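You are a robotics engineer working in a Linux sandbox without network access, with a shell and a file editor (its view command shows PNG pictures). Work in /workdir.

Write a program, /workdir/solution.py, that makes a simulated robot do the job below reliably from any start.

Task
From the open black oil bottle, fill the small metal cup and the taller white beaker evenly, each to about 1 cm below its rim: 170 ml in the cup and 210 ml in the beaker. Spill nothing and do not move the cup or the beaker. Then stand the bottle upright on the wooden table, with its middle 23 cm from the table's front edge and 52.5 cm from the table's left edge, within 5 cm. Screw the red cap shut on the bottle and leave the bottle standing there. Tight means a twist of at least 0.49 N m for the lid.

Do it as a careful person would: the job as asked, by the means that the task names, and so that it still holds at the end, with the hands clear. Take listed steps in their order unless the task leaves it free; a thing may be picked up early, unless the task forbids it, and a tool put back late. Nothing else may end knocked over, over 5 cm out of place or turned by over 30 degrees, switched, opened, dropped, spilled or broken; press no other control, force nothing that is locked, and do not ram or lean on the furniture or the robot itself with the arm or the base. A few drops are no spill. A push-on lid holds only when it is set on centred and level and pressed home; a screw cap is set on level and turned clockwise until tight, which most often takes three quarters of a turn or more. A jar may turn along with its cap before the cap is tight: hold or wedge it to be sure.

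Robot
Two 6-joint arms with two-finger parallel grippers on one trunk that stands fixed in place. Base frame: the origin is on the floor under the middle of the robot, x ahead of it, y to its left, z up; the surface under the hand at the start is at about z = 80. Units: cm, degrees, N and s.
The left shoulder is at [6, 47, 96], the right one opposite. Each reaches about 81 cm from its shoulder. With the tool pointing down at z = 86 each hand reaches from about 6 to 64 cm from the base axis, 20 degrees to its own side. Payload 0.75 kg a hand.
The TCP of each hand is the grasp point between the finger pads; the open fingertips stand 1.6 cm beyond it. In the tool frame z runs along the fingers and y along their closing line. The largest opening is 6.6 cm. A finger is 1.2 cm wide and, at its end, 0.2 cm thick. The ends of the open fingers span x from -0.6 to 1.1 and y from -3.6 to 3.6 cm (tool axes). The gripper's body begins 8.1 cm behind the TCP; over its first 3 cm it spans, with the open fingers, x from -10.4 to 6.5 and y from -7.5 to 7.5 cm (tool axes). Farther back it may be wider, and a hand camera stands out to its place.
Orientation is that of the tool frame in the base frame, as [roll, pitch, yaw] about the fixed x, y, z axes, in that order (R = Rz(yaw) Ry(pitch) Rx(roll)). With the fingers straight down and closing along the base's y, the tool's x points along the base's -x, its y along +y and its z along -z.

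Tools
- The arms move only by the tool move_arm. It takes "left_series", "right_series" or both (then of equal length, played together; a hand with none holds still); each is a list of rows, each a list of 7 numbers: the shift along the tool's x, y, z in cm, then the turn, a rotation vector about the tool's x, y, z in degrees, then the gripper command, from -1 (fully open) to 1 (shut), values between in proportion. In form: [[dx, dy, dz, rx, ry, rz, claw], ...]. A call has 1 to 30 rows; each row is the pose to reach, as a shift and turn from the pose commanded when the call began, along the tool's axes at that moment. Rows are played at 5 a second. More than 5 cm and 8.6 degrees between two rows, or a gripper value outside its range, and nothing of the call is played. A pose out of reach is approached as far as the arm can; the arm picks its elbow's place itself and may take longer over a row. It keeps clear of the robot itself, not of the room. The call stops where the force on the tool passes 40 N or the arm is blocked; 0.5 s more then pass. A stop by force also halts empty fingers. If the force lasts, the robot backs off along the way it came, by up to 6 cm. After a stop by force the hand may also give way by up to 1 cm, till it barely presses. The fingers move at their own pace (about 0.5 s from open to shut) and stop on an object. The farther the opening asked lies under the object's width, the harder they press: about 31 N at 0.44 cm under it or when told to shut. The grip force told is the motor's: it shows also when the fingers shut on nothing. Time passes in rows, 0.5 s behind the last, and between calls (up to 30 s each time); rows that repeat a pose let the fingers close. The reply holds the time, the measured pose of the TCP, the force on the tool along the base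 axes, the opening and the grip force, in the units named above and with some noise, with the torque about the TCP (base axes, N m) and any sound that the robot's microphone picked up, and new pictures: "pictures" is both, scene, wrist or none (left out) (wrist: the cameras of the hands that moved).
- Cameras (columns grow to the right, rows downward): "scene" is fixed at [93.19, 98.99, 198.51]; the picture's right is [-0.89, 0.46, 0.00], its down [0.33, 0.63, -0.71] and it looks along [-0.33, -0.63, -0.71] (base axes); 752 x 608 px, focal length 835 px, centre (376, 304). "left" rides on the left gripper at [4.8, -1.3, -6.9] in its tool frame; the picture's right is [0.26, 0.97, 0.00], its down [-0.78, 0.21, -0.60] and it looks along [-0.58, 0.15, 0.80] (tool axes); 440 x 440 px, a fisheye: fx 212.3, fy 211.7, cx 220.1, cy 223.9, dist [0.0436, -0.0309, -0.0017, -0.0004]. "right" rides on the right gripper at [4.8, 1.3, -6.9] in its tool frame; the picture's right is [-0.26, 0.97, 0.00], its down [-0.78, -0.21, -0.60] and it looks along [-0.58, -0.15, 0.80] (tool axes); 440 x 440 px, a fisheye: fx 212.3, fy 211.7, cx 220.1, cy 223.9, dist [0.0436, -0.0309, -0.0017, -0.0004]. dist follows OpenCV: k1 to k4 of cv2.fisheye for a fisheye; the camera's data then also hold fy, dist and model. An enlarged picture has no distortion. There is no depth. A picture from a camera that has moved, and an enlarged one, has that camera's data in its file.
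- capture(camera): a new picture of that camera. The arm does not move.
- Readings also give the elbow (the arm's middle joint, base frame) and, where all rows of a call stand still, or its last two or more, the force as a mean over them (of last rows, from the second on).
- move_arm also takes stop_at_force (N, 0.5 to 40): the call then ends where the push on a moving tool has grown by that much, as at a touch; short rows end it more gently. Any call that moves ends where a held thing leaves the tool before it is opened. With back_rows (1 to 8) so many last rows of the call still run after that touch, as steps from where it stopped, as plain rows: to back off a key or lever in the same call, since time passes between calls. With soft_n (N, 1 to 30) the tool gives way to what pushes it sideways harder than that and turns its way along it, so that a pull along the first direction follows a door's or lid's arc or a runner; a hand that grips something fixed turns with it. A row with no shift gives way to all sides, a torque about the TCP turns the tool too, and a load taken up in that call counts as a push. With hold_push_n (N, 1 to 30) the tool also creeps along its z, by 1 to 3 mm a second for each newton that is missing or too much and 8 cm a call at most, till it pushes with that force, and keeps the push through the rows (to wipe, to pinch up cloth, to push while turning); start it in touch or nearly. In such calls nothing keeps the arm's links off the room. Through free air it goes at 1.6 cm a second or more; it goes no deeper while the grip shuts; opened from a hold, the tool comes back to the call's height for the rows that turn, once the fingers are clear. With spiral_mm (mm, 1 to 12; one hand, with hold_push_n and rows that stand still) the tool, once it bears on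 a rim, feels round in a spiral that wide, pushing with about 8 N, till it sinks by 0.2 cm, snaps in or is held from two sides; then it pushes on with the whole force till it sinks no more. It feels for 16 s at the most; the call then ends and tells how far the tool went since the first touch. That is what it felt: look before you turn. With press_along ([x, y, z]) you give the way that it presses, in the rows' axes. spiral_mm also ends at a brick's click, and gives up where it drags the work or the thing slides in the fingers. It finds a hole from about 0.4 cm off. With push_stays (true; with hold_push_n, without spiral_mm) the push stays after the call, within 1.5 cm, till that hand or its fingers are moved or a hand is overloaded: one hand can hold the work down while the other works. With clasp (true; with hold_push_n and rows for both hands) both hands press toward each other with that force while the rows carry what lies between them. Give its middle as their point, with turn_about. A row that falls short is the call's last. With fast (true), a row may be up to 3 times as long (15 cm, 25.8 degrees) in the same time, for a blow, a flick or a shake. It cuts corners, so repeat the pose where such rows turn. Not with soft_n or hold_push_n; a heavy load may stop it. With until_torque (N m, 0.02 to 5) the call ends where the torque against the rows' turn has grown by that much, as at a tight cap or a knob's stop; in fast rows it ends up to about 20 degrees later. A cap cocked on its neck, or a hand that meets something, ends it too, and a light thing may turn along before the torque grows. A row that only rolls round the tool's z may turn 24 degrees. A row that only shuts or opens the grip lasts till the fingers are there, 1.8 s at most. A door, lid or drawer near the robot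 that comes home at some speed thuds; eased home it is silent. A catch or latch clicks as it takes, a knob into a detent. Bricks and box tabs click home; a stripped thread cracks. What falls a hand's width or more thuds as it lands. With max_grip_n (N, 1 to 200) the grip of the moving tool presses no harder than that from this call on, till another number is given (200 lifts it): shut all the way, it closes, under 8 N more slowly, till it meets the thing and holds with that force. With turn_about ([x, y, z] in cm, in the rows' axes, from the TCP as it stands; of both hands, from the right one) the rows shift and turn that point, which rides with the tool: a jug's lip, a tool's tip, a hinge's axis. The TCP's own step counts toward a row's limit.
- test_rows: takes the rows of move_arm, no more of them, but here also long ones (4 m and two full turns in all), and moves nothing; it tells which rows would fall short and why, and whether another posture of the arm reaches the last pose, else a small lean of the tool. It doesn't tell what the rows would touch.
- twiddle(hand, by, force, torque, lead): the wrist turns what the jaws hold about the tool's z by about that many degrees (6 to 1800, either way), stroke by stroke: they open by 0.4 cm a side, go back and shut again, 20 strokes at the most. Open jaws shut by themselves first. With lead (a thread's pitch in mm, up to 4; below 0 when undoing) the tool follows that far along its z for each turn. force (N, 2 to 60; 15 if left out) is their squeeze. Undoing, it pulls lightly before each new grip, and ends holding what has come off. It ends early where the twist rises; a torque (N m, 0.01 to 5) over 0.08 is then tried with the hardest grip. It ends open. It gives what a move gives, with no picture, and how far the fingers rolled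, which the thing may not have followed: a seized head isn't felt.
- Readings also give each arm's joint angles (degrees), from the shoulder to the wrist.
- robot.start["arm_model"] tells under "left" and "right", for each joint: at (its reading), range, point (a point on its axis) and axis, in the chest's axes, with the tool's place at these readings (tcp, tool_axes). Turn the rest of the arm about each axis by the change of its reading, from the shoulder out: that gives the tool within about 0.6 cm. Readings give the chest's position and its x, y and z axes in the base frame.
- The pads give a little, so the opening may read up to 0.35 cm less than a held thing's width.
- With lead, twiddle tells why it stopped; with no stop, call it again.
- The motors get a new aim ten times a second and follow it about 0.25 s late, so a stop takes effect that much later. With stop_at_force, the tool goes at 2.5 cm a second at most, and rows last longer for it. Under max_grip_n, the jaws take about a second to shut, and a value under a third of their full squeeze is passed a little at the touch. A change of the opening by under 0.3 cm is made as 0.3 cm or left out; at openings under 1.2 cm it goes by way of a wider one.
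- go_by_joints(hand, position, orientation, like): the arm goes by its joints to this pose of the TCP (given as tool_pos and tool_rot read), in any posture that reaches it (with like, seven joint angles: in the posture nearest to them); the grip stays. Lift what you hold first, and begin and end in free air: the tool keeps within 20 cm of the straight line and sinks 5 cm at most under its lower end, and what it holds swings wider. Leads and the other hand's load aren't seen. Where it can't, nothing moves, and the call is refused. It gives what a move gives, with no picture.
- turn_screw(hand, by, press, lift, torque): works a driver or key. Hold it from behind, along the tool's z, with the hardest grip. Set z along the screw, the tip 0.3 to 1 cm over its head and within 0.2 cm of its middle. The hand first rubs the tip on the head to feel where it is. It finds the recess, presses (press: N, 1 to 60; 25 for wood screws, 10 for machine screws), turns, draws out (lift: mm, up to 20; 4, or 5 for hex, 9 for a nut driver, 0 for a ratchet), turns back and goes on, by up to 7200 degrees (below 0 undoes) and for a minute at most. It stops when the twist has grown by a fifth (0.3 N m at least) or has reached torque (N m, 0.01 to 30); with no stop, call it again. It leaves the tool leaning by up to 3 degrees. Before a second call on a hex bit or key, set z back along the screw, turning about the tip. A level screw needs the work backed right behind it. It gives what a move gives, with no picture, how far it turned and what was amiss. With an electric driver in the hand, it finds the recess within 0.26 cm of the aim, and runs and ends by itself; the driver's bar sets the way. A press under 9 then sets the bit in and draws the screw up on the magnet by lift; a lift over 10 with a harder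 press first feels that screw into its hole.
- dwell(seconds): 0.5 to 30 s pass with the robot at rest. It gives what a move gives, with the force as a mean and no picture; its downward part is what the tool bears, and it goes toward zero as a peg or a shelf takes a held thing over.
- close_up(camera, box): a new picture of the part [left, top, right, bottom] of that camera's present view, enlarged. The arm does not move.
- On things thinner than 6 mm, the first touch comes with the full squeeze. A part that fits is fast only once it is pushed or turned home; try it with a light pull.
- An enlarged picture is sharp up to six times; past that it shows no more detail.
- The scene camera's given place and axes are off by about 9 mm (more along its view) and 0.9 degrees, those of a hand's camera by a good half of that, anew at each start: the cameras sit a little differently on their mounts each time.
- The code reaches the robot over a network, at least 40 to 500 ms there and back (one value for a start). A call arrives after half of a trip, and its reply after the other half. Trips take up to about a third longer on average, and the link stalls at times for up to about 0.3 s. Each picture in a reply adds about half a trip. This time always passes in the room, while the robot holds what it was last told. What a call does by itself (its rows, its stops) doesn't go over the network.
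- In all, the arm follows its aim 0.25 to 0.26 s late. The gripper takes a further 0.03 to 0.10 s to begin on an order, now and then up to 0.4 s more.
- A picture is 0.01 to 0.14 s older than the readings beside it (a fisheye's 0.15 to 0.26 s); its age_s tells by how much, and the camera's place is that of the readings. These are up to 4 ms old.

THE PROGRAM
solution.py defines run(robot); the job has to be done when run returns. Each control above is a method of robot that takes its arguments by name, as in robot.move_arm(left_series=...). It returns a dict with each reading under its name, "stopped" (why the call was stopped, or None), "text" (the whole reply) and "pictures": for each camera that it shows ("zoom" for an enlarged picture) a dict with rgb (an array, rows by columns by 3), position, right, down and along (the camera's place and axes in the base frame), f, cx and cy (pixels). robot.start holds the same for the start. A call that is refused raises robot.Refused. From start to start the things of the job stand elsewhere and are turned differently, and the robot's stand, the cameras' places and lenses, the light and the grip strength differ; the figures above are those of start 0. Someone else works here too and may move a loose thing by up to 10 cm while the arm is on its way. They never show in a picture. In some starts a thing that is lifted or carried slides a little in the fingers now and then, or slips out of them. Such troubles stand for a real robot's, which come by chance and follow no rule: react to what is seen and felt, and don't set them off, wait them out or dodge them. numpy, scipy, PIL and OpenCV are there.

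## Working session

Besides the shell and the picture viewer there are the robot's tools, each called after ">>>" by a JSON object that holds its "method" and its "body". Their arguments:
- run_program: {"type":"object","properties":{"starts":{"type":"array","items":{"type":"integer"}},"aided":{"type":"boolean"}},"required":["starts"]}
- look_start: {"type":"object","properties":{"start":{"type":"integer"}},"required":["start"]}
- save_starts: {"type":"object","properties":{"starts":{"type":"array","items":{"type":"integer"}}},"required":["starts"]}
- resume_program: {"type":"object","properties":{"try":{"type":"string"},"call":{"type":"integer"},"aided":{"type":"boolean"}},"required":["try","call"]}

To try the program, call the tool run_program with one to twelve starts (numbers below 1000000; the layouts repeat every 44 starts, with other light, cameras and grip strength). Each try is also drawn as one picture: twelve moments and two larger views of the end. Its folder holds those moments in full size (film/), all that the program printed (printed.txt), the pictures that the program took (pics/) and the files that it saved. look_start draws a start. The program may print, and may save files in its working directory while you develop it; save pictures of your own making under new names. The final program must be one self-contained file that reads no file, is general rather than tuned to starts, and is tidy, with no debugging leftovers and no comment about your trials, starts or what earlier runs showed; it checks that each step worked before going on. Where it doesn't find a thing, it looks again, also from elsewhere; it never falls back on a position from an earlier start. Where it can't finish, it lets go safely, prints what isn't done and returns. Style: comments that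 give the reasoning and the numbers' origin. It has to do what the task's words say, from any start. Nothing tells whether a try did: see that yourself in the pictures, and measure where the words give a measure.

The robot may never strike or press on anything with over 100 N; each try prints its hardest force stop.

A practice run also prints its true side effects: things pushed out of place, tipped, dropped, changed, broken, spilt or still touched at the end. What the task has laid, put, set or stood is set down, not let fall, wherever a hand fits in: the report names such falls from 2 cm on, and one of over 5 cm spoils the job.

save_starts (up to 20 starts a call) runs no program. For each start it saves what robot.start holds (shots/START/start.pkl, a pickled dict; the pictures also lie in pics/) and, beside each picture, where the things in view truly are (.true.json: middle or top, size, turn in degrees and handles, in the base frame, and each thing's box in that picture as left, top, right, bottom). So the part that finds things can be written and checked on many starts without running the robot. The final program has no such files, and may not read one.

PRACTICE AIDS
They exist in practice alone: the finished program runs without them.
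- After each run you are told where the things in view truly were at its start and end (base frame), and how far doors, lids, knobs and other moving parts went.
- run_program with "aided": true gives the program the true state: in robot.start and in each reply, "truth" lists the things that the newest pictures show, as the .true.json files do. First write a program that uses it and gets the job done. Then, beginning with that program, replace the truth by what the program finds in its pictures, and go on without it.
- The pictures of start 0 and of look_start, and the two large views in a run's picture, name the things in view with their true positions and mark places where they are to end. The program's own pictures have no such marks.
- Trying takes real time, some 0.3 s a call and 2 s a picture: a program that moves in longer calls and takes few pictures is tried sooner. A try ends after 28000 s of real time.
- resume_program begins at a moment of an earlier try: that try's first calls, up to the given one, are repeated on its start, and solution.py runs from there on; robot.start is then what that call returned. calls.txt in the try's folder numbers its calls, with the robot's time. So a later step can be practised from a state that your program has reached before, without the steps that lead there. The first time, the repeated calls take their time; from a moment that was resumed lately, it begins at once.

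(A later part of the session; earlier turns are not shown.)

```bash
cd /workdir && cat src/d_shape.py src/e_fit.py src/f_things.py
```

```text
# ---------------------------------------------------------------------------------------------
# Shapes, and how their outlines are found in a picture
# ---------------------------------------------------------------------------------------------

GREY = np.array([[1, 1, 1]]) / 3.0
COLOUR = np.array([[1 / 3, 1 / 3, 1 / 3], [0.9, 0.0, -0.9]])
WOOD = np.array([[-1.0, 0.0, 1.0]])             # grows from the orange table to anything else
REDNESS = np.array([[-0.55, 1.0, -0.15]])       # grows from the red cap to anything else


def box_ring(z, a, b, r, n=10):
    """Rectangle of half sides a and b with corners of radius r, at height z."""
    t = np.linspace(0.0, np.pi / 2, n)
    quarter = np.stack([a - r + r * np.cos(t), b - r + r * np.sin(t), np.full(n, z)], 1)
    return np.concatenate([quarter, quarter[::-1] * [-1, 1, 1], quarter * [-1, -1, 1],
                           quarter[::-1] * [1, -1, 1]])


def circle(z, r, n=72):
    t = np.linspace(0.0, 2 * np.pi, n, endpoint=False)
    return np.stack([r * np.cos(t), r * np.sin(t), np.full(n, z)], 1)


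class Shape:
    """A solid through level rings, origin under its middle. channels are the colour mixes in
    which its edge shows; with one mix only, that must grow from the inside to the outside."""

    def __init__(self, rings, channels, rim=None):
        self.rings, self.channels, self.rim = rings, channels, rim
        self.points = np.concatenate(rings)
        self.low, self.high = self.points.min(0), self.points.max(0)
        self.middle = (self.low + self.high) / 2
        self.height = self.high[2]
        self.size = np.linalg.norm(self.high - self.low)

    def outline(self, eye, count=150):
        """Points of the outline as seen from eye (own frame) and the outward direction at each."""
        ahead = unit(self.middle - eye)
        side = unit(np.cross(ahead, [0.02, 0.01, 1.0]))
        axes = np.array([side, np.cross(ahead, side), ahead]).T

        def flat(p):
            q = (p - eye) @ axes
            return q[:, :2] / np.maximum(q[:, 2:], 0.3)

        every = flat(self.points)
        corner, scale = every.min(0), 380.0 / np.ptp(every, axis=0).max()
        mask = np.zeros((400, 400), np.uint8)
        points, outward, probes = [], [], []
        spacing = cv2.arcLength(cv2.convexHull(every.astype(np.float32)), True) / count
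        for lower, upper in zip(self.rings, self.rings[1:]):
            p = np.concatenate([lower, upper])
            p = p[cv2.convexHull(flat(p).astype(np.float32), returnPoints=False)[:, 0]]
            uv = flat(p)
            cv2.fillConvexPoly(mask, np.int32(((uv - corner) * scale + 10) * 16), 1, shift=4)
            along = np.roll(p, -1, 0) - p
            length = np.linalg.norm(np.roll(uv, -1, 0) - uv, axis=1)
            ends = np.cumsum(length)
            s = np.arange(spacing / 2, ends[-1], spacing)
            k = np.searchsorted(ends, s)
            on = p[k] + along[k] * (1 - (ends[k] - s) / length[k])[:, None]
            out = unit(np.cross(along[k], on - eye))
            out *= np.sign(((on - p.mean(0)) * out).sum(1))[:, None]
            probe = flat(on) * scale + 2.2 * unit(flat(on + 0.01 * out) - flat(on))
            points.append(on), outward.append(out), probes.append(probe - corner * scale + 10)
        points, outward = np.concatenate(points), np.concatenate(outward)
        u, v = np.clip(np.rint(np.concatenate(probes)).astype(int), 0, 399).T
        free = mask[v, u] == 0
        points, outward = points[free], outward[free]
        if self.rim and eye[2] > self.height + 0.2 * np.linalg.norm(eye[:2]):
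            # The inner edge of a rim lies inside the outline but shows as well.
            if self.high[0] - self.rim < 0.15:      # so thin that its outer edge is not told apart
                low = points[:, 2] < self.height - 1e-6
                points, outward = points[low], outward[low]
            ring = circle(self.height, self.rim, count // 2)
            out = unit(np.cross(np.cross(UP, ring), ring - eye))
            out *= np.sign((out[:, :2] * ring[:, :2]).sum(1))[:, None]
            points, outward = np.concatenate([points, ring]), np.concatenate([outward, out])
        return points, outward


class Segments:
    """Straight edges, each (from, to, a point on its inner side); used like a Shape."""

    def __init__(self, edges, channels):
        self.edges, self.channels = np.array(edges, float), channels
        self.middle = np.zeros(3)

    def visible(self, eye):
        return self.edges

    def outline(self, eye, count=150):
        edges = self.visible(eye)
        lengths = np.linalg.norm(edges[:, 1] - edges[:, 0], axis=1)
        points, outward = [], []
        for (a, b, inner), share in zip(edges, lengths / lengths.sum()):
            on = a + np.linspace(0.06, 0.94, max(5, round(count * share)))[:, None] * (b - a)
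            out = unit(np.cross(b - a, on - eye))
            points.append(on), outward.append(out * np.sign(((on - inner) * out).sum(1))[:, None])
        return np.concatenate(points), np.concatenate(outward)


class Slab(Segments):
    """A table top, origin in the middle of its upper face."""

    def __init__(self, depth, width, thickness, channels):
        self.half, self.thickness = np.array([depth, width]) / 2, thickness
        c = [np.array([x * depth / 2, y * width / 2, 0.0]) for x, y in ((1, 1), (-1, 1), (-1, -1), (1, -1))]
        super().__init__([(c[i], c[(i + 1) % 4], np.zeros(3)) for i in range(4)], channels)

    def visible(self, eye):
        # Where the eye is beyond a side, that side shows, and the outline is its lower edge.
        edges = self.edges.copy()
        for edge in edges:
            middle = (edge[0] + edge[1]) / 2
            if (eye - middle) @ middle > 0:
                edge[:2, 2] = -self.thickness
        return edges


def sample(image, uv):
    uv = uv.astype(np.float32)
    flat = uv.reshape(-1, uv.shape[-2], 2)
    out = cv2.remap(image, flat[..., 0], flat[..., 1], cv2.INTER_LINEAR, borderMode=cv2.BORDER_REPLICATE)
    return out.reshape(uv.shape[:-1] + image.shape[2:])


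def edge_profiles(view, uv, normal, reach, channels, blur=1.0):
    """Edge strength at whole pixel steps from -reach to reach along each normal."""
    pad = int(3 * blur) + 1
    steps = np.arange(-reach - pad, reach + pad + 1.0)
    across = np.stack([-normal[:, 1], normal[:, 0]], 1)
    grid = uv[:, None] + steps[None, :, None] * normal[:, None]
    strip = sum(sample(view.pixels, grid + k * blur * across[:, None]) for k in (-2, -1, 0, 1, 2)) / 5
    slope = ndimage.gaussian_filter1d(strip @ channels.T, blur, axis=1, order=1)[:, pad:-pad]
    strength = np.maximum(slope[..., 0], 0) if len(channels) == 1 else np.linalg.norm(slope, axis=2)
    return strength * blur * view.usable(grid[:, pad:-pad])


def find_edges(view, shape, T, reach, count=150):
    """For a shape at pose T: its outline's points in view (own frame), the edge found near each in
    the picture (NaN for none), the outline's normal there, and the share of it that is in view."""
    points, outward = shape.outline(apply(inverse(T), view.T[:3, 3]), count)
    uv = view.project(apply(T, points))
    normal = unit(view.project(apply(T, points + 0.01 * outward)) - uv)
    seen = view.usable(uv)
    if seen.sum() < 8:
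        return points[:0], uv[:0], normal[:0], 0.0
    points, uv, normal = points[seen], uv[seen], normal[seen]
    reach = int(math.ceil(reach)) + 1
    strength = edge_profiles(view, uv, normal, reach, shape.channels)
    # Of the local peaks take the strongest, with a leaning toward the expected place.
    inner = strength[:, 1:-1]
    peak = (inner >= strength[:, :-2]) & (inner > strength[:, 2:]) & (inner > view.grain)
    offsets = np.arange(-reach + 1.0, reach)
    k = np.argmax(peak * np.sqrt(inner) * np.exp(-0.7 * (offsets / reach) ** 2), 1)
    rows = np.arange(len(k))
    a, b, c = (strength[rows, k + i] for i in range(3))
    shift = offsets[k] + 0.5 * (a - c) / np.minimum(a - 2 * b + c, -1e-6)
    return points, uv + np.where(peak[rows, k], shift, np.nan)[:, None] * normal, normal, seen.mean()


# ---------------------------------------------------------------------------------------------
# Fitting poses of cameras and things to the edges in pictures
# ---------------------------------------------------------------------------------------------

class Node:
    """A pose to be fitted. spread holds how far it may be off at first (one sigma): three shifts
    and three turns about the pivot, along axes (the base's by default). Zero keeps it fixed."""

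    def __init__(self, T, spread=(0.0,) * 6, pivot=(0.0, 0.0, 0.0), axes=None):
        self.prior, self.spread = T.copy(), np.array(spread, float)
        self.pivot = apply(T, pivot)
        self.axes = np.eye(3) if axes is None else axes
        self.x = np.zeros(6)            # the offset from the prior, in sigmas

    @property
    def T(self):
        d = self.x * self.spread
        return shifted(turned(self.prior, self.axes @ d[3:], self.pivot), self.axes @ d[:3])

    def motion(self, points):
        """How base-frame points that ride on this pose move with x: (points, 3, 6)."""
        arm = points - self.pivot - self.axes @ (self.x * self.spread)[:3]
        turn = np.radians(np.cross(self.axes.T[None], arm[:, None])).transpose(0, 2, 1)
        return np.concatenate([np.broadcast_to(self.axes, turn.shape), turn], 2) * self.spread


class Sight:
    """One shape in one picture. After a fit, match is the share of its outline in view that lies
    on an edge, and shown the share that is in view."""

    def __init__(self, view, camera, shape, thing, slack=0.03, count=150):
        self.view, self.camera, self.shape, self.thing = view, camera, shape, thing
        self.slack, self.count = slack, count       # slack: how true the shape is, cm
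        self.match = self.shown = 0.0

    def slopes(self, points, nodes):
        """Pixels of the points (own frame), and how they move with the nodes' x."""
        self.view.T = self.camera.T
        world = apply(self.thing.T, points)
        uv = self.view.project(world)
        lens = np.stack([self.view.project(world + 0.01 * e) - uv for e in np.eye(3)], 2) / 0.01
        J = np.zeros((len(uv), 2, 6 * len(nodes)))
        for i, node in enumerate(nodes):
            sign = (node is self.thing) - (node is self.camera)
            if sign:
                J[:, :, 6 * i:6 * i + 6] = sign * lens @ node.motion(world)
        return uv, J, np.linalg.norm(lens, axis=2).mean(1)

    def outline(self, count):
        self.view.T = self.camera.T
        T = self.thing.T
        points, outward = self.shape.outline(apply(inverse(T), self.view.T[:3, 3]), count)
        uv = self.view.project(apply(T, points))
        return points, unit(self.view.project(apply(T, points + 0.01 * outward)) - uv)


BINS = 16


def edge_maps(view, channels, shrink, spread):
    """For each of 16 edge directions, a map of 0 to 1 of such edges within spread pixels."""
    key = (channels.tobytes(), shrink)
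    if key not in view.maps:
        small = cv2.resize(view.pixels, None, fx=1 / shrink, fy=1 / shrink, interpolation=cv2.INTER_AREA)
        small = cv2.GaussianBlur(small, (0, 0), 0.8) @ channels.T.astype(np.float32)
        gy, gx = np.gradient(small, axis=(0, 1))
        total = (gx * gx + gy * gy).sum(2) + 1e-3
        hidden = cv2.resize(view.hidden, small.shape[1::-1], interpolation=cv2.INTER_NEAREST) > 0
        maps = []
        for a in np.arange(BINS) * 2 * math.pi / BINS:
            g = gx * math.cos(a) + gy * math.sin(a)
            g = (np.maximum(g, 0) ** 2 if len(channels) == 1 else g * g).sum(2)
            m = g / (g + 25.0) * (g / total) ** 2       # half at 5 grey levels a pixel
            m[hidden] = 0.25
            maps.append(m)
        view.maps[key] = {0: np.array(maps)}
    levels = view.maps[key]
    if spread not in levels:
        disc = cv2.getStructuringElement(cv2.MORPH_ELLIPSE, (spread | 1, spread | 1))
        levels[spread] = np.array([cv2.GaussianBlur(cv2.dilate(m, disc), (0, 0), 0.5 * spread)
                                   for m in levels[0]])
    return levels[spread]


def edge_score(view, channels, uv, normal, shrink, spread):
    """Mean of the edge maps at outlines uv (..., points, 2) with those normals."""
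    maps = edge_maps(view, channels, shrink, spread)
    k = np.rint(np.arctan2(normal[..., 1], normal[..., 0]) * BINS / (2 * math.pi)).astype(int) % BINS
    u, v = (np.floor((uv[..., i] + 0.5) / shrink).astype(int) for i in (0, 1))
    h, w = maps.shape[1:]
    inside = (u >= 0) & (u < w) & (v >= 0) & (v < h)
    return np.where(inside, maps[k, np.clip(v, 0, h - 1), np.clip(u, 0, w - 1)], 0.25).mean(-1)


def search(sights, nodes, shrink=1, spreads=(9, 9, 5, 5, 3, 3, 2, 2), tries=1500):
    """Coarse fit: draws poses from the priors and narrows in on those whose outlines meet edges."""
    rng = np.random.default_rng(0)
    free = np.concatenate([n.spread > 0 for n in nodes])
    mean, cov = np.concatenate([n.x for n in nodes]), np.diag(free * 1.3)
    for spread in spreads:
        here = np.concatenate([n.x for n in nodes])
        x = mean + rng.multivariate_normal(np.zeros(len(mean)), cov, tries, method="eigh") * free
        score = -0.002 * (x * x).sum(1)
        for s in sights:
            points, normal = s.outline(s.count // 2)
            uv, J, _ = s.slopes(points, nodes)
            moved = uv + ((x - here) @ J.reshape(-1, len(here)).T).reshape(tries, -1, 2)
            score += edge_score(s.view, s.shape.channels, moved, normal, shrink, spread)
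        best = x[np.argsort(-score)[:tries // 25]]
        mean, cov = best[:len(best) // 2].mean(0), 1.5 * np.cov(best.T)
        for i, node in enumerate(nodes):
            node.x = mean[6 * i:6 * i + 6].copy()


def refine(sights, nodes, reaches=(4.0, 2.5, 1.5, 1.0)):
    """Fine fit by robust least squares. A reach counts in tolerances: 1 px plus the shape's slack.
    Returns the covariance of the nodes' x."""
    for reach in reaches:
        rows, misses, scales, weights = [], [], [], []
        for s in sights:
            s.view.T = s.camera.T
            ppcm = s.view.f[0] / np.linalg.norm(apply(s.thing.T, s.shape.middle) - s.view.T[:3, 3])
            points, edge, normal, s.shown = find_edges(
                s.view, s.shape, s.thing.T, 1.5 * reach * (1.0 + s.slack * ppcm), s.count)
            found = np.isfinite(edge[:, 0])
            s.match = 0.0
            if found.sum() < 6:
                continue
            uv, J, scale = s.slopes(points[found], nodes)
            tolerance = 1.0 + s.slack * scale
            miss = ((edge[found] - uv) * normal[found]).sum(1) / tolerance
            s.match = (np.abs(miss) < 1.0).sum() / len(found)
            rows.append(np.einsum("ni,nij->nj", normal[found], J) / tolerance[:, None])
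            misses.append(miss), scales.append(np.full(len(miss), 0.5 * reach))
            # Neighbours on an outline share their errors: it counts as some 25 points of 0.5 tolerance.
            weights.append(np.full(len(miss), 100.0 / s.count))
        here = np.concatenate([n.x for n in nodes])
        H = np.eye(len(here))
        if not rows:
            break
        J, miss, scale, weight = map(np.concatenate, (rows, misses, scales, weights))
        step = np.zeros(len(here))
        for _ in range(6):
            w = weight / (1 + ((miss - J @ step) / scale) ** 2) ** 2
            H = J.T @ (J * w[:, None]) + np.eye(len(here))
            step = np.linalg.solve(H, J.T @ (w * miss) - here)
        for i, node in enumerate(nodes):
            node.x = node.x + step[6 * i:6 * i + 6]
    for s in sights:
        s.view.T = s.camera.T
    return np.linalg.inv(H)


# ---------------------------------------------------------------------------------------------
# The things of the job. Their measures were taken from enlarged pictures from many sides.
# ---------------------------------------------------------------------------------------------

TABLE_Z = 80.0
TABLE_DEPTH, TABLE_WIDTH = 60.0, 105.0
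TABLE = Slab(TABLE_DEPTH - 0.3, TABLE_WIDTH - 0.35, 3.95, WOOD)     # its edges are rounded
CUP = Shape([circle(0.0, 2.78), circle(7.5, 3.28)], COLOUR, rim=3.15)
BEAKER = Shape([circle(0.0, 3.0), circle(9.0, 3.39)], COLOUR, rim=3.19)
CAP = Shape([circle(0.0, 1.96), circle(1.8, 1.93), circle(2.15, 1.84)], REDNESS)
BOTTLE = Shape([box_ring(*row) for row in (
    (0.0, 5.2, 2.15, 1.4), (0.3, 5.65, 2.65, 2.0), (1.0, 5.83, 2.72, 1.8), (15.0, 5.8, 2.75, 1.95),
    (15.7, 5.5, 2.66, 2.0), (16.4, 4.9, 2.2, 1.35), (17.1, 4.16, 1.95, 1.3), (17.8, 3.4, 2.1, 1.5),
    (18.5, 2.7, 2.25, 1.95), (19.1, 2.1, 2.05, 1.9), (19.6, 1.67, 1.67, 1.67),
    (21.04, 1.67, 1.67, 1.67))], GREY)

MOUTH = Shape([circle(-0.02, 1.66), circle(0.0, 1.66)], GREY)      # the bottle's black opening

# The neck ends 1.25 cm above its dark wall: there the cap bears, and there the oil begins to fall.
NECK_TOP = 22.3
BOTTLE_BOXES = np.array([[5.83, 2.75, 15.7], [4.9, 2.4, 17.2], [3.4, 2.2, 19.2], [1.7, 1.7, NECK_TOP]])
BOTTLE_BALLS = np.array(
    [[x, 0, z, 2.85] for x in (-3, 0, 3) for z in (2.9, 5.9, 8.9, 11.9, 14.2)]
    + [[0, 0, 17.0, 2.4], [0, 0, 19.2, 1.8]]
    + [[*p, 0.0] for p in (*circle(NECK_TOP, 1.67, 8), *box_ring(0.0, 5.6, 2.55, 1.8, 2))])
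CAP_BALLS = np.array([[*p, 0.0] for p in circle(0.0, 1.96, 8)] + [[0, 0, 1.1, 1.1]])

# One finger as the hand's camera sees it (tool axes, y from its pad): the two corners of the tip,
# and points far back on the inner and the outer ridge.
FINGER = np.array([[0.86, 0.05, 1.71], [-0.13, 0.0, 1.57], [-2.71, 0.72, -5.64], [2.13, 2.93, -4.68]])
# The bulge of its root, which hides more of the picture.
FINGER_ROOT = np.array([[x, y, z] for x, z in ((1.9, -3.6), (2.8, -4.6), (2.9, -6.0), (2.0, -8.5),
                                                (-2.7, -6.3), (-2.2, -8.5)) for y in (0.7, 3.0)])


def finger_edges(opening):
    edges = []
    for side in (1, -1):
        a, b, c, d = (FINGER + [0, opening / 2, 0]) * [1, side, 1]
        inner = (a + b + c + d) / 4
        edges += [(a, b, inner), (b, c, inner), (a, d, inner)]
    return Segments(edges, GREY)


def hide_solid(view, points, grow=3):
    """Marks what a convex solid (base-frame corners) covers in a picture."""
    i, j = np.triu_indices(len(points), 1)
    t = np.linspace(0.0, 1.0, 7)[:, None, None]
    cloud = (points[i] * (1 - t) + points[j] * t).reshape(-1, 3)
    ahead = unit(cloud - view.T[:3, 3]) @ view.T[:3, 2] > 0.2
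    if ahead.sum() > 2:
        hull = cv2.convexHull(np.clip(view.project(cloud[ahead]), -3000, 3000).astype(np.int32))
        cv2.fillConvexPoly(view.hidden, hull, 1)
        cv2.polylines(view.hidden, [hull], True, 1, 2 * grow + 1)
        view.maps.clear()


def hide_shape(view, shape, T, grow=2):
    for rings in zip(shape.rings, shape.rings[1:]):
        points = apply(T, np.concatenate(rings))
        if (unit(points - view.T[:3, 3]) @ view.T[:3, 2]).max() > 0.3:
            hull = cv2.convexHull(np.clip(view.project(points), -3000, 3000).astype(np.int32))
            cv2.fillConvexPoly(view.hidden, hull, 1)
            cv2.polylines(view.hidden, [hull], True, 1, 2 * grow + 1)
    view.maps.clear()


def hide_fingers(view, tool, opening):
    for side in (1, -1):
        for part in (np.concatenate([FINGER, FINGER[3:] * [1, 0.25, 1]]), FINGER_ROOT):
            hide_solid(view, apply(tool, (part + [0, opening / 2, 0]) * [1, side, 1]))
```

```bash
cd /workdir && cat src/g_hand.py src/h_find.py
```

```text
# ---------------------------------------------------------------------------------------------
# Moving the hands
# ---------------------------------------------------------------------------------------------

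class Hand:
    """One arm. Its readings lie some degrees from the truth, nearly all of it a fixed offset in
    each joint. Those are fitted to what its camera sees, and joints and pose have them added."""

    def __init__(self, rig, side):
        self.rig, self.side = rig, side
        self.nominal = self.kin = Kinematics(rig.robot.start, side)
        self.errors = np.zeros(9)       # six joint offsets and the base's shift in the scene's frame
        self.fixes = []                 # (joint readings, camera pose as seen, its weight)
        self.claw = OPEN
        self.commanded = self.read_pose     # move_arm's rows count from this
        self.bias = np.zeros(6)         # what the model of sag leaves over, learnt while moving
        self.load = 0.0                 # kg in the fingers
        self.touching = False           # whether the hand or its load rests against something
        self.held = None                # the thing in the fingers, and its pose in the tool's frame
        self.grasp = np.eye(4)
        self.mount = inverse(self.read_pose) @ View(rig.robot.start["pictures"][side], side).given

    def reading(self, name):
        return self.rig.last[f"{self.side}_{name}"]

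    @property
    def read_pose(self):
        R = Rotation.from_euler("xyz", self.reading("tool_rot"), degrees=True).as_matrix()
        return pose(R, self.reading("tool_pos"))

    @property
    def read_joints(self):
        """The joint readings are rounded to 0.1 degree; the tool's pose gives them finer."""
        q = np.array(self.reading("joint angles"))[JOINTS]
        finer = self.nominal.follow(q, [self.read_pose])
        return finer[0] if finer and np.abs(finer[0] - q).max() < 0.3 else q

    @property
    def joints(self):
        return self.read_joints + self.errors[:6]

    @property
    def pose(self):
        return self.kin.chain(self.joints)[2]

    @property
    def opening(self):
        return self.reading("opening")

    def add_fix(self, camera, covariance):
        """Takes in that the camera is now seen at this pose (covariance: shift in cm and turn in
        degrees, base axes). Fixed offsets leave about 0.15 cm and 0.25 degrees unexplained."""
        covariance = covariance + np.diag([0.15] * 3 + [0.25] * 3) ** 2
        self.fixes.append((self.read_joints, camera, np.linalg.cholesky(np.linalg.inv(covariance)).T))

        def misses(errors):
            kin, out = self.nominal.moved(errors[:6], errors[6:]), [errors / ERROR_SPREAD]
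            for age, (q, seen, weight) in enumerate(reversed(self.fixes[-8:])):
                T = kin.chain(q + errors[:6])[2] @ self.mount
                miss = np.concatenate([T[:3, 3] - seen[:3, 3], vec_of(T[:3, :3] @ seen[:3, :3].T)])
                out.append(weight @ miss * (1.0 if age else 2.0))   # the newest is the nearest
            return np.concatenate(out)

        self.errors = least_squares(misses, self.errors, loss="soft_l1", f_scale=2.0).x
        self.kin = self.nominal.moved(self.errors[:6], self.errors[6:])

    def play(self, poses, claw=None, **options):
        """Commands the poses (as readings), one a row. Returns why the robot stopped, or None."""
        if claw is not None:
            self.claw = claw
        for i in range(0, len(poses), 30):
            part, lag = poses[i:i + 30], inverse(self.read_pose) @ self.commanded
            steps = [inverse(self.commanded) @ T for T in part]
            rows = [[*map(float, D[:3, 3]), *map(float, vec_of(D[:3, :3])), float(self.claw)]
                    for D in steps]
            reply = self.rig.call("move_arm", **{f"{self.side}_series": rows}, **options)
            if reply["stopped"]:
                self.commanded = self.read_pose @ lag
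                return reply["stopped"]
            self.commanded = part[-1]
        return None

    def sag(self, q):
        """How far the joints' commands must lie beyond q for gravity. The factors (degrees per
        cm of lever) come from comparing commands with readings in free air, with and without load."""
        elbow, wrist, T = self.kin.chain(q)
        out = heading(self.kin.sign * q[0])
        upper, fore = (elbow - self.kin.shoulder) @ out, (wrist - elbow) @ out
        hand = (T[:3, 3] - wrist) @ out
        sag = np.zeros(6)
        sag[1] = -0.1 - 0.035 * upper - 0.021 * fore - 0.008 * hand
        sag[2] = -0.013 * fore - 0.005 * hand
        sag[1] -= self.load * 0.017 * (upper + fore + hand)
        sag[2] -= self.load * 0.008 * (fore + hand)
        return sag + self.bias

    def order(self, q, slack=0.0):
        """The command that brings the arm to q; slack is the way each joint is going."""
        return self.nominal.chain(q - self.errors[:6] + self.sag(q) + slack * FRICTION)[2]

    def drive(self, path, speed=14.0, spin=28.0, rest=True, **options):
        """Moves through closely spaced postures, with a soft start and end (at most speed cm/s and
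        spin degrees/s). Each joint's command leads by its friction band in the way it goes, and
        with rest returns to the band's middle, where the joint doesn't creep."""
        knots = np.array([self.joints] + list(path))
        poses = [self.kin.chain(q)[2] for q in knots]
        steps = np.array(list(map(gap, poses[:-1], poses[1:])))
        cost = np.max([steps[:, 0] / speed, steps[:, 1] / spin,
                       np.abs(np.diff(knots, axis=0)).max(1) / (1.5 * spin)], axis=0)
        ends = np.concatenate([[0.0], np.cumsum(cost + 1e-6)])
        n = max(1, math.ceil(ends[-1] * 5 * math.pi / 2))
        times = ends[-1] * (1 - np.cos(math.pi * np.arange(n + 1) / n)) / 2
        joints = np.stack([np.interp(times, ends, column) for column in knots.T], 1)
        slack, commands = np.zeros(6), []
        for before, q in zip(joints, joints[1:]):
            slack = np.clip(slack + (q - before) / 0.08, -1.0, 1.0)
            commands.append(self.order(q, slack))
        if rest:
            commands += [commands[-1]] * 2 + [self.order(joints[-1])]
        stopped = self.play(commands, **options)
        if not stopped and not self.touching and "out of reach" not in self.rig.last["text"]:
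            # Only a joint that has surely left its band tells how well the sag was foreseen.
            moved = (np.abs(slack) > 0.9) & (np.abs(joints[-1] - joints[max(0, n - 8)]) > 0.6)
            self.bias = np.clip(self.bias + 0.5 * moved * (joints[-1] - self.joints), -1.5, 1.5)
        return stopped

    def move(self, T, **options):
        """Moves straight to a pose."""
        path = self.kin.follow(self.joints, line(self.pose, T, 1.0, 2.0))
        if path is None:
            raise Setback(f"the {self.side} arm has no straight way to where it should go")
        return self.drive(path, **options)

    def settle(self, T, within=0.15, tries=3, **options):
        """Corrects until the hand is at T."""
        for _ in range(tries):
            d, a = gap(self.pose, T)
            if d < within and a < 5 * within:
                break
            stopped = self.move(T, speed=4.0, spin=12.0, **options)
            if stopped:
                return stopped
        return None

    def lower(self, T, most, lag):
        """Goes straight down from T, by most cm at most, until the hand is left lag cm behind (the
        soft joints then press with about 6 N a cm). Returns how far it sank."""
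        self.touching = True
        for depth in np.arange(0.4, most + lag + 0.4, 0.4):
            if stopped := self.move(shifted(T, -depth * UP), speed=2.0):
                raise Setback(stopped)
            if depth - (T[2, 3] - self.pose[2, 3]) > lag:
                break
        return T[2, 3] - self.pose[2, 3]

    def jump(self, q):
        """Goes by the joints to the posture q."""
        T = self.order(q)
        like = np.zeros(7)
        like[JOINTS] = q - self.errors[:6]
        angles = Rotation.from_matrix(T[:3, :3]).as_euler("xyz", degrees=True)
        reply = self.rig.call("go_by_joints", hand=self.side, position=T[:3, 3].tolist(),
                              orientation=angles.tolist(), like=like.tolist())
        self.commanded = self.read_pose if reply["stopped"] else T
        return reply["stopped"]

    def synchronise(self):
        """Rows count from the pose last commanded, which at the start no reading tells and which
        may be some degrees off. A move by the joints names its pose outright."""
        for lift in (0.0, 4.0, 8.0):
            try:
                self.jump(self.joints - [0.5 * lift, lift, 0, 0, 0, 0])
                return
            except self.rig.robot.Refused:
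                continue

    def grip(self, claw, rows=1, **options):
        return self.play([self.commanded] * rows, claw=claw, **options)

    def hold(self, thing, grasp):
        self.held, self.grasp, self.width = thing, grasp, self.opening
        self.taken, self.slide = grasp, np.zeros(6)
        self.load = thing.weight

    def let_go(self):
        """Opens the fingers, with the command set to where the unloaded arm stays put."""
        thing, self.held, self.load = self.held, None, 0.0
        self.play([self.order(self.joints)], claw=self.claw)
        self.grip(OPEN, 2)
        return thing

    def balls(self):
        balls = body_balls(self.kin, self.joints, self.opening)
        if self.held:
            return np.concatenate([balls, placed(self.pose @ self.grasp, self.held.balls)])
        return balls


class Rig:
    """The robot with its newest readings."""

    def __init__(self, robot):
        self.robot = robot
        self.last = dict(robot.start)
        self.left, self.right = Hand(self, "left"), Hand(self, "right")
        self.hands = (self.right, self.left)

    def call(self, name, **arguments):
        reply = getattr(self.robot, name)(**arguments)
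        self.last.update(reply)
        return reply

    def other(self, hand):
        return self.left if hand is self.right else self.right

    def look(self, camera):
        return View(self.call("capture", camera=camera)["pictures"][camera], camera)

    def zoom(self, view, points, margin=0.2, most=6.0):
        """An enlarged picture of the part of a camera's view that holds the points."""
        uv = view.project(points)
        size = np.array(view.rgb.shape[1::-1], float)
        middle = (uv.min(0) + uv.max(0)) / 2
        share = np.clip(((uv.max(0) - uv.min(0)) * (1 + 2 * margin) / size).max(), 1 / most, 0.9)
        half = size * share / 2
        middle = np.clip(middle, half, size - half)
        box = [float(v) for v in (*(middle - half), *(middle + half))]
        near = View(self.call("close_up", camera=view.camera, box=box)["pictures"]["zoom"], view.camera)
        near.T = view.T @ inverse(view.given) @ near.given
        return near


# ---------------------------------------------------------------------------------------------
# Finding the table and the things on it
# ---------------------------------------------------------------------------------------------

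def hide_balls(view, balls, grow=0.0):
    """Marks what balls (base frame) cover in a picture."""
    ring = circle(0.0, 1.0, 16)
    for ball in balls:
        to = ball[:3] - view.T[:3, 3]
        if to @ view.T[:3, 2] > ball[3] + grow:
            side = unit(np.cross(to, [0.01, 0.02, 1.0]))
            rim = ball[:3] + (ball[3] + grow) * ring @ np.array([side, np.cross(unit(to), side), to])
            cv2.fillConvexPoly(view.hidden, np.clip(view.project(rim), -3000, 3000).astype(np.int32), 1)
    view.maps.clear()


def grid(xs, ys, z):
    return np.stack(np.meshgrid(xs, ys, [z], indexing="ij"), -1)[:, :, 0]


def ramp(x, zero, one):
    return np.clip((x - zero) / (one - zero), 0.0, 1.0)


def rough_table(view):
    """The table's pose, by laying its rectangle over the orange of the picture seen from above."""
    xs, ys = np.arange(0.0, 120.0), np.arange(-110.0, 110.0)
    uv = view.project(grid(xs, ys, TABLE_Z))
    r, _, b = np.moveaxis(sample(cv2.GaussianBlur(view.pixels, (0, 0), 1.5), uv), 2, 0)
    # Wood has less than 0.55 as much blue as red; floor, robot and wall have 0.7 or more.
    wood = ((2 * ramp(b / (r + 1), 0.72, 0.58) * ramp(r, 40, 70) - 1) * view.usable(uv)).astype(np.float32)
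    border = 5
    mask = np.pad(np.ones((int(TABLE_DEPTH), int(TABLE_WIDTH)), np.float32), border, constant_values=-1)
    score = cv2.matchTemplate(wood, mask, cv2.TM_CCORR)
    i, j = np.unravel_index(score.argmax(), score.shape)
    if score[i, j] < 0.2 * TABLE_DEPTH * TABLE_WIDTH:
        return None
    return pose(None, [xs[i] + (mask.shape[0] - 1) / 2, ys[j] + (mask.shape[1] - 1) / 2, TABLE_Z])


def wood_colour(view, table):
    uv = view.project(apply(table, grid(np.linspace(-27, 27, 28), np.linspace(-50, 50, 50), 0.0)))
    colours = sample(view.pixels, uv)[view.usable(uv)]
    return np.median(colours, 0) if len(colours) else np.median(view.pixels, (0, 1))


# How much a colour, as a share of the wood's in each channel, looks like each thing. Anything
# grey has well over the wood's share of blue; the cap has about half its share of green.
def looks_black(c):
    return ramp(c[..., 2] / c[..., 0], 1.1, 1.35) * (0.4 + 0.6 * ramp(c[..., 0], 0.55, 0.35))


def looks_grey(c):
    return ramp(c[..., 2] / c[..., 0], 1.03, 1.25) * ramp(c[..., 0], 0.15, 0.35)


def looks_red(c):
    return ramp(c[..., 1] / c[..., 0], 0.9, 0.7)


class Thing:
    """A thing of the job. T is its pose as last seen (origin under its middle), or None."""

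    def __init__(self, name, shape, looks, boxes=None, balls=None, weight=0.0):
        self.name, self.shape, self.looks = name, shape, looks
        self.round = boxes is None
        self.boxes = boxes              # as an obstacle: (half length, half width, height) each
        self.balls, self.weight = balls, weight     # as a load
        self.T = None
        self.dry = {}                   # a vessel's inner colour while empty, by camera

    @property
    def place(self):
        return self.T[:3, 3]

    @property
    def top(self):
        return apply(self.T, [0.0, 0.0, self.shape.height])

    def standing(self, T, shift, turn=0.0):
        """A node for it standing on the table near T."""
        return Node(T, (shift, shift, 0, 0, 0, 0 if self.round else turn))

    def distance(self, points, T):
        p = (points - T[:3, 3]) @ T[:3, :3]
        if self.round:
            out = np.hypot(p[:, 0], p[:, 1]) - self.shape.high[0]
            return np.hypot(np.maximum(out, 0), np.maximum(p[:, 2] - self.shape.height, 0))
        return np.linalg.norm(np.maximum(np.abs(p)[:, None] - self.boxes, 0), axis=2).min(1)

    def corners(self, T=None):
        """Few points whose hull is nearly the thing."""
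        rings = [r[::len(r) // 8] for r in self.shape.rings]
        return apply(self.T if T is None else T, np.concatenate(rings if self.round else rings[2::3]))


def candidates(view, thing, table, near=None, reach=0.0):
    """Poses on the table where outline and colour speak for the thing, best first, with scores."""
    colours = (cv2.GaussianBlur(view.pixels, (0, 0), 1.0) + 3) / (wood_colour(view, table) + 3)
    likeness = np.where(view.hidden, 0.3, thing.looks(colours)).astype(np.float32)
    shape, found, step = thing.shape, [], 0.6
    tile = grid(np.arange(-7.2, 7.3, step), np.arange(-7.2, 7.3, step), 0.0).reshape(-1, 1, 3)
    for middle in apply(table, grid(np.arange(-22.5, 23, 15), np.arange(-45, 46, 15), 0.0)).reshape(-1, 3):
        if near is not None and np.abs(middle - near)[:2].max() > reach + 7.5:
            continue
        ppcm = view.f[0] / np.linalg.norm(middle - view.T[:3, 3])
        inside = shape.middle + np.outer(np.linspace(-0.4, 0.45, 8), UP * shape.height)
        colour = sample(likeness, view.project(middle + tile + inside)).mean(1)
        spots = middle + tile[colour > 0.25]
        for yaw in [0.0] if thing.round else np.arange(0.0, 180.0, 10.0):
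            if not len(spots):
                break
            T = pose(rot_z(yaw), middle)
            points, outward = shape.outline(apply(inverse(T), view.T[:3, 3]), 48)
            normal = unit(view.project(apply(T, points + 0.01 * outward)) - view.project(apply(T, points)))
            uv = view.project(spots + points @ T[:3, :3].T)
            score = edge_score(view, shape.channels, uv, normal, 1, max(2, round(step * ppcm)))
            score += 0.4 * colour[colour > 0.25]
            found += [(score[k], pose(T[:3, :3], spots[k, 0])) for k in np.argsort(-score)[:40:4]]
    best = []
    for score, T in sorted(found, key=lambda f: -f[0]):
        if near is None or np.linalg.norm(T[:2, 3] - near[:2]) <= reach:
            if all(gap(T, other)[0] > 4.0 for _, other in best):
                best.append((score, T))
        if len(best) == 3:
            break
    return best
```

```bash
cd /workdir && cat src/i_scene.py src/j_plan.py
```

```text
class Scene:
    """What is known of the table and its things. Its frame is the base frame as the scene camera
    sees it, which is a centimetre or two off; the arms are calibrated to that same frame."""

    def __init__(self, rig):
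        self.rig = rig
        self.camera = self.table = None
        self.bottle = Thing("bottle", BOTTLE, looks_black, BOTTLE_BOXES, BOTTLE_BALLS, 0.6)
        self.cup = Thing("cup", CUP, looks_grey)
        self.beaker = Thing("beaker", BEAKER, looks_grey)
        self.cap = Thing("cap", CAP, looks_red, balls=CAP_BALLS)
        self.things = [self.bottle, self.cup, self.beaker, self.cap]
        self.dry_tilt = 74.0            # up to this tilt nothing runs out of the bottle

    @property
    def neck(self):
        """The point on the table under the neck of the bottle that the right hand steadies."""
        hand = self.rig.right
        return np.append(apply(hand.pose @ hand.grasp, NECK_TOP * UP)[:2], TABLE_Z)

    @property
    def goal(self):
        """23 cm from the table's front edge and 52.5 cm from its left one."""
        return self.table[:3, 3] + [23.0 - TABLE_DEPTH / 2, TABLE_WIDTH / 2 - 52.5, 0.0]

    def standing(self):
        """The things whose place is known and that no hand holds."""
        return [t for t in self.things if t.T is not None and all(h.held is not t for h in self.rig.hands)]

    def hide_arms(self, view, but=None, loads=True):
        for hand in self.rig.hands:
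            if hand.held and loads:
                hide_shape(view, hand.held.shape, hand.pose @ hand.grasp, 3)
            balls = body_balls(hand.kin, hand.joints, hand.opening)
            if hand.side == view.camera:
                hide_fingers(view, hand.pose, hand.opening)
                balls = balls[:7]
            if but is not None:         # only what is nearer than this point can hide it
                eye = view.T[:3, 3]
                balls = balls[np.linalg.norm(balls[:, :3] - eye, axis=1) < np.linalg.norm(but - eye) + 4]
            hide_balls(view, balls, 0.3 if hand.fixes else 2.0)

    def hide_things(self, view, behind, T):
        """Hides the things that stand between the camera and the thing behind, at pose T."""
        eye = view.T[:3, 3]
        for thing in self.standing():
            nearer = np.linalg.norm((thing.place - eye)[:2]) < np.linalg.norm((T[:3, 3] - eye)[:2])
            if thing is not behind and nearer and gap(thing.T, T)[0] > 3.5:
                hide_shape(view, thing.shape, thing.T)

    def view(self, hand=None):
        """A new picture from the scene camera or a hand's, with the arms marked as hidden."""
        view = self.rig.look(hand.side if hand else "scene")
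        if hand:
            view.T = hand.pose @ hand.mount
        elif self.camera is not None:
            view.T = self.camera
        self.hide_arms(view)
        return view

    def find_table(self):
        """Fits the table and the scene camera's pose to the table's edges."""
        view = self.view()
        rough = rough_table(view)
        if rough is None:
            return False
        # The camera is off by 0.9 cm, more along its view, and 0.9 degrees; the table stands square.
        camera = Node(view.given, (0.55, 0.55, 1.4, 0.55, 0.55, 0.55), axes=view.given[:3, :3])
        table = Node(rough, (2, 2, 0, 0, 0, 0.3))
        sight = Sight(view, camera, TABLE, table, 0.1, 300)
        search([sight], [camera, table])
        refine([sight], [camera, table])
        if sight.match < 0.7 or sight.shown < 0.4:
            return False
        self.camera, self.table = camera.T, table.T
        return True

    def fit(self, view, thing, T, shift=0.6, turn=6.0):
        """Fits a standing thing near T to a picture. Returns its pose and the sight."""
        node = thing.standing(T, shift, turn)
        sight = Sight(view, Node(view.T), thing.shape, node, 0.05 if thing.round else 0.12)
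        ppcm = view.f[0] / np.linalg.norm(T[:3, 3] - view.T[:3, 3])
        search([sight], [node], max(1, round(ppcm / 8)), (5, 5, 3, 3, 2), 500)
        refine([sight], [node])
        return node.T, sight

    def close_view(self, view, thing, T, margin=0.25):
        near = self.rig.zoom(view, thing.corners(T), margin)
        self.hide_arms(near, apply(T, thing.shape.middle))
        self.hide_things(near, thing, T)
        return near

    def is_there(self, view, thing):
        """Whether a picture shows the thing where it was last seen; None if too little is in view."""
        view = view.copy()
        self.hide_things(view, thing, thing.T)
        node = thing.standing(thing.T, 0.15, 1.0)
        sight = Sight(view, Node(view.T), thing.shape, node, 0.05 if thing.round else 0.12)
        refine([sight], [node], (1.5, 1.0, 1.0))
        if sight.shown < 0.4:
            return None
        return sight.match > 0.55 and gap(node.T, thing.T)[0] < 0.5

    def find(self, view, thing):
        """Seeks a thing anywhere on the table and confirms it in an enlarged picture."""
        free = view.copy()
        for other in self.standing():
            if other is not thing:
                hide_shape(free, other.shape, other.T, 1)
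        for score, T in candidates(free, thing, self.table):
            if score < 0.6 or any(o is not thing and gap(o.T, T)[0] < 4.0 for o in self.standing()):
                continue
            near = self.close_view(view, thing, T)
            T, sight = self.fit(near, thing, T)
            if sight.match < 0.6 or sight.shown < 0.5:
                continue
            if thing in (self.cup, self.beaker):    # they look alike but for 1.5 cm of height
                twin = self.cup if thing is self.beaker else self.beaker
                if self.fit(near, twin, T, 1.2)[1].match > sight.match:
                    continue
            thing.T = T
            return True
        return False

    def update(self, view=None):
        """Checks that the standing things are where they were, and seeks those that aren't.
        Returns the things that are no longer where they were."""
        view = view or self.view()
        doubted = {t: t.T for t in self.standing() if self.is_there(view, t) is False}
        for thing in doubted:
            thing.T = None
        for thing in self.things:
            if thing.T is None:
                self.find(view, thing)
        return [t for t, T in doubted.items() if t.T is None or gap(t.T, T)[0] > 0.5
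                or abs(wrap(azimuth(t.T[:3, 0]) - azimuth(T[:3, 0]), 180)) > 4.0]

    def track(self, hand, view):
        """Corrects a hand's grasp by a picture of what it holds. The thing can slide along the pads
        and swing about the closing line; across the pads only the arm's own small error remains."""
        tool, thing = hand.pose, hand.held
        across = 0.05 if hand.side == view.camera else 0.25
        node = Node(tool @ hand.taken, (0.7, across, 0.7, 0, 5.0, 0), apply(inverse(hand.taken), PADS), tool[:3, :3])
        node.x = hand.slide.copy()
        sight = Sight(view, Node(view.T), thing.shape, node, 0.03 if thing.round else 0.1)
        refine([sight], [node])
        if sight.match < 0.6:
            ppcm = view.f[0] / np.linalg.norm(tool[:3, 3] - view.T[:3, 3])
            search([sight], [node], max(1, round(ppcm / 8)), (9, 9, 5, 5, 3, 3, 2), 800)
            refine([sight], [node])
        if sight.match > 0.45 and sight.shown > 0.15:
            hand.slide, hand.grasp = node.x, inverse(tool) @ node.T
        return round(sight.match, 2), round(sight.shown, 2), (node.x * node.spread).round(2)

    def fit_mount(self, hand):
        """Finds how the hand's camera truly sits (off by some 0.5 cm) from the fingers' edges."""
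        view = self.rig.look(hand.side)
        camera = Node(hand.mount, (0.45, 0.35, 0.45, 0.3, 0.3, 0.3))
        sight = Sight(view, camera, finger_edges(hand.opening), Node(np.eye(4)), 0.02)
        search([sight], [camera], 1, (17, 17, 9, 9, 5, 5, 3, 3, 2, 2))
        refine([sight], [camera])
        if sight.match > 0.6:
            hand.mount = camera.T
        return sight.match > 0.6

    def fix(self, hand):
        """Calibrates an arm by what its camera sees of the table and the things."""
        view = self.view(hand)
        shift, turn = (0.7, 1.2) if hand.fixes else (1.5, 3.0)
        camera = Node(view.T, (shift,) * 3 + (turn,) * 3)
        table = Node(self.table, (0.4, 0.4, 0, 0, 0, 0.2))
        sights = [Sight(view, camera, TABLE, table, 0.1, 200)]
        for thing in self.standing():
            own = view.copy()
            self.hide_things(own, thing, thing.T)
            sights.append(Sight(own, camera, thing.shape, thing.standing(thing.T, 0.15, 1.5),
                                0.05 if thing.round else 0.12, 40 if thing is self.cap else 100))
        nodes = [camera] + [s.thing for s in sights]
        search(sights, nodes, 1, (17, 17, 9, 9, 5, 5, 3, 3, 2, 2)[2 if hand.fixes else 0:])
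        covariance = refine(sights, nodes)[:6, :6] * np.outer(camera.spread, camera.spread)
        seen = [s for s in sights if s.shown > 0.25]
        if len(seen) < 2 or np.mean([s.match for s in seen]) < 0.6:
            return False
        hand.add_fix(camera.T, covariance)
        return True


# ---------------------------------------------------------------------------------------------
# Ways through the room
# ---------------------------------------------------------------------------------------------

PLATFORM_X, PLATFORM_Z = 18.5, 83.8     # front edge and top of the robot's own platform
JOINT_WEIGHTS = np.array([1.6, 1.6, 1.2, 0.6, 0.8, 0.4])    # roughly how far each joint throws the hand


def effort(a, b):
    return float(np.linalg.norm((b - a) * JOINT_WEIGHTS))


def between(a, b, step=4.0):
    """Postures from just after a up to b, on a straight line of the joints."""
    n = max(1, math.ceil(np.abs((b - a) * JOINT_WEIGHTS).max() / step))
    return [a + (b - a) * (i + 1) / n for i in range(n)]


class Space:
    """The room as one arm meets it. load is a thing in the fingers with its pose in the tool's frame.
    places puts things elsewhere (None: out of the way), and other replaces the other arm's balls."""

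    def __init__(self, scene, hand, opening=FULL_OPENING, load=None, places=None, other=None):
        self.kin, self.opening, self.load = hand.kin, opening, load
        self.places = {t: t.T for t in scene.standing()} | (places or {})
        self.places = {t: T for t, T in self.places.items() if T is not None}
        self.other = scene.rig.other(hand).balls() if other is None else other
        # A thing that hasn't been found might stand anywhere.
        self.floor = TABLE_Z + max([0.0] + [t.shape.height for t in scene.things[:3] if t.T is None])
        self.back = scene.table[0, 3] + TABLE_DEPTH / 2 + 8.0       # a wall stands behind the table

    def balls(self, q):
        balls = body_balls(self.kin, q, self.opening)[2:]
        if self.load:
            thing, grasp = self.load
            return np.concatenate([balls, placed(self.kin.chain(q)[2] @ grasp, thing.balls)])
        return balls

    def gaps(self, balls):
        """The distance of each ball from everything in the way."""
        p = balls[:, :3]
        foot = np.hypot(*(p[:, :2] - self.kin.shoulder[:2]).T)
        base = np.hypot(np.maximum(foot - 9.0, 0), np.maximum(p[:, 2] - 100.0, 0))
        base[:3] = np.inf
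        d = [p[:, 2] - self.floor, self.back - p[:, 0], p[:, 0] + 12.0, base,
             np.hypot(np.maximum(p[:, 0] - PLATFORM_X, 0), np.maximum(p[:, 2] - PLATFORM_Z, 0))]
        d += [thing.distance(p, T) for thing, T in self.places.items()]
        if len(self.other):
            d.append((cdist(p, self.other[:, :3]) - self.other[:, 3]).min(1) - 1.0)
        return np.min(d, axis=0) - balls[:, 3]

    def nearest_thing(self, q):
        balls = self.balls(q)
        return min([99.0] + [(t.distance(balls[:, :3], T) - balls[:, 3]).min() for t, T in self.places.items()])

    def room(self, q):
        balls = self.balls(q)
        own = (cdist(balls[12:, :3], balls[:4, :3]) - balls[12:, 3:] - balls[:4, 3]).min()
        return min(self.gaps(balls).min(), own)

    def paths(self, poses, need, margin=3.0):
        """Each way for the arm to follow the poses with need cm of room and margin degrees from its
        limits, with a grade from 0 to 1 for how much it has of both."""
        for q in self.kin.solve(poses[0]):
            path = self.kin.follow(q, poses)
            if path and (spare := min(map(self.kin.margin, path))) > margin:
                if (room := min(map(self.room, path))) > need:
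                    yield path, min(1.0, spare / 20.0, room / 3.5)

    def allows(self, q, need):
        if min((q - self.kin.low).min(), (self.kin.high - q).min()) < 1.0:
            return False
        if self.load and self.load[0].shape is BOTTLE:  # open: it stays within 25 degrees of upright
            if (self.kin.chain(q)[2] @ self.load[1])[2, 2] < 0.9:
                return False
        return self.room(q) >= need

    def stopovers(self, a, b, count):
        """Postures to go by: the tool between both ends, but higher and scattered."""
        rng, A, B = np.random.default_rng(0), self.kin.chain(a)[2], self.kin.chain(b)[2]
        for i in range(count):
            t = rng.choice([0.0, 1.0, rng.uniform()])
            T = shifted(blend(A, B, t), [*rng.normal(0, 2 + 12 * i / count, 2), rng.uniform(0, 25)])
            T = turned(T, [0, 0, rng.normal(0, 40 * i / count)], T[:3, 3])
            yield from self.kin.solve(T)
            if not self.load:
                yield a + t * (b - a) + rng.normal([0, -25, 0, 0, 0, 0], [10, 15, 20, 20, 20, 20])

    def route(self, a, b, need=3.0, count=60):
        """Postures from a to b that keep need cm from everything (less near an end that has less),
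        or None. Shortest way over scattered stopovers; a leg is checked only when it is wanted."""
        ends = [(self.kin.chain(q)[2][:3, 3], self.room(q)) for q in (a, b)]

        def free(q):
            tool = self.kin.chain(q)[2][:3, 3]
            return self.allows(q, min([need] + [room - 0.2 + 0.15 * np.linalg.norm(tool - p)
                                                for p, room in ends]))

        if all(map(free, between(a, b))):
            return between(a, b)
        nodes = np.array([a, b] + [q for q in self.stopovers(a, b, count) if free(q)])
        cost = cdist(*[nodes * JOINT_WEIGHTS] * 2) + 5.0
        cost[0, 1] = cost[1, 0] = np.inf
        checked = set()
        for _ in range(3 * count):
            length, before = dijkstra(cost, indices=1, return_predecessors=True)
            if not np.isfinite(length[0]):
                break
            way = [0]
            while way[-1] != 1:
                way.append(before[way[-1]])
            for i, j in zip(way, way[1:]):
                if (i, j) not in checked and not all(map(free, between(nodes[i], nodes[j]))):
                    cost[i, j] = cost[j, i] = np.inf
                    break
                checked.add((i, j))
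            else:
                return [q for i, j in zip(way, way[1:]) for q in between(nodes[i], nodes[j])]
        return None


def in_sight(eye, points, balls):
    """The share of the points that no ball hides from the eye."""
    to, at = points - eye, balls[:, :3] - eye
    along = np.clip(to @ at.T / (to * to).sum(1)[:, None], 0.0, 1.0)
    miss = np.linalg.norm(along[..., None] * to[:, None] - at, axis=2)
    return float((miss > balls[:, 3]).all(1).mean())
```

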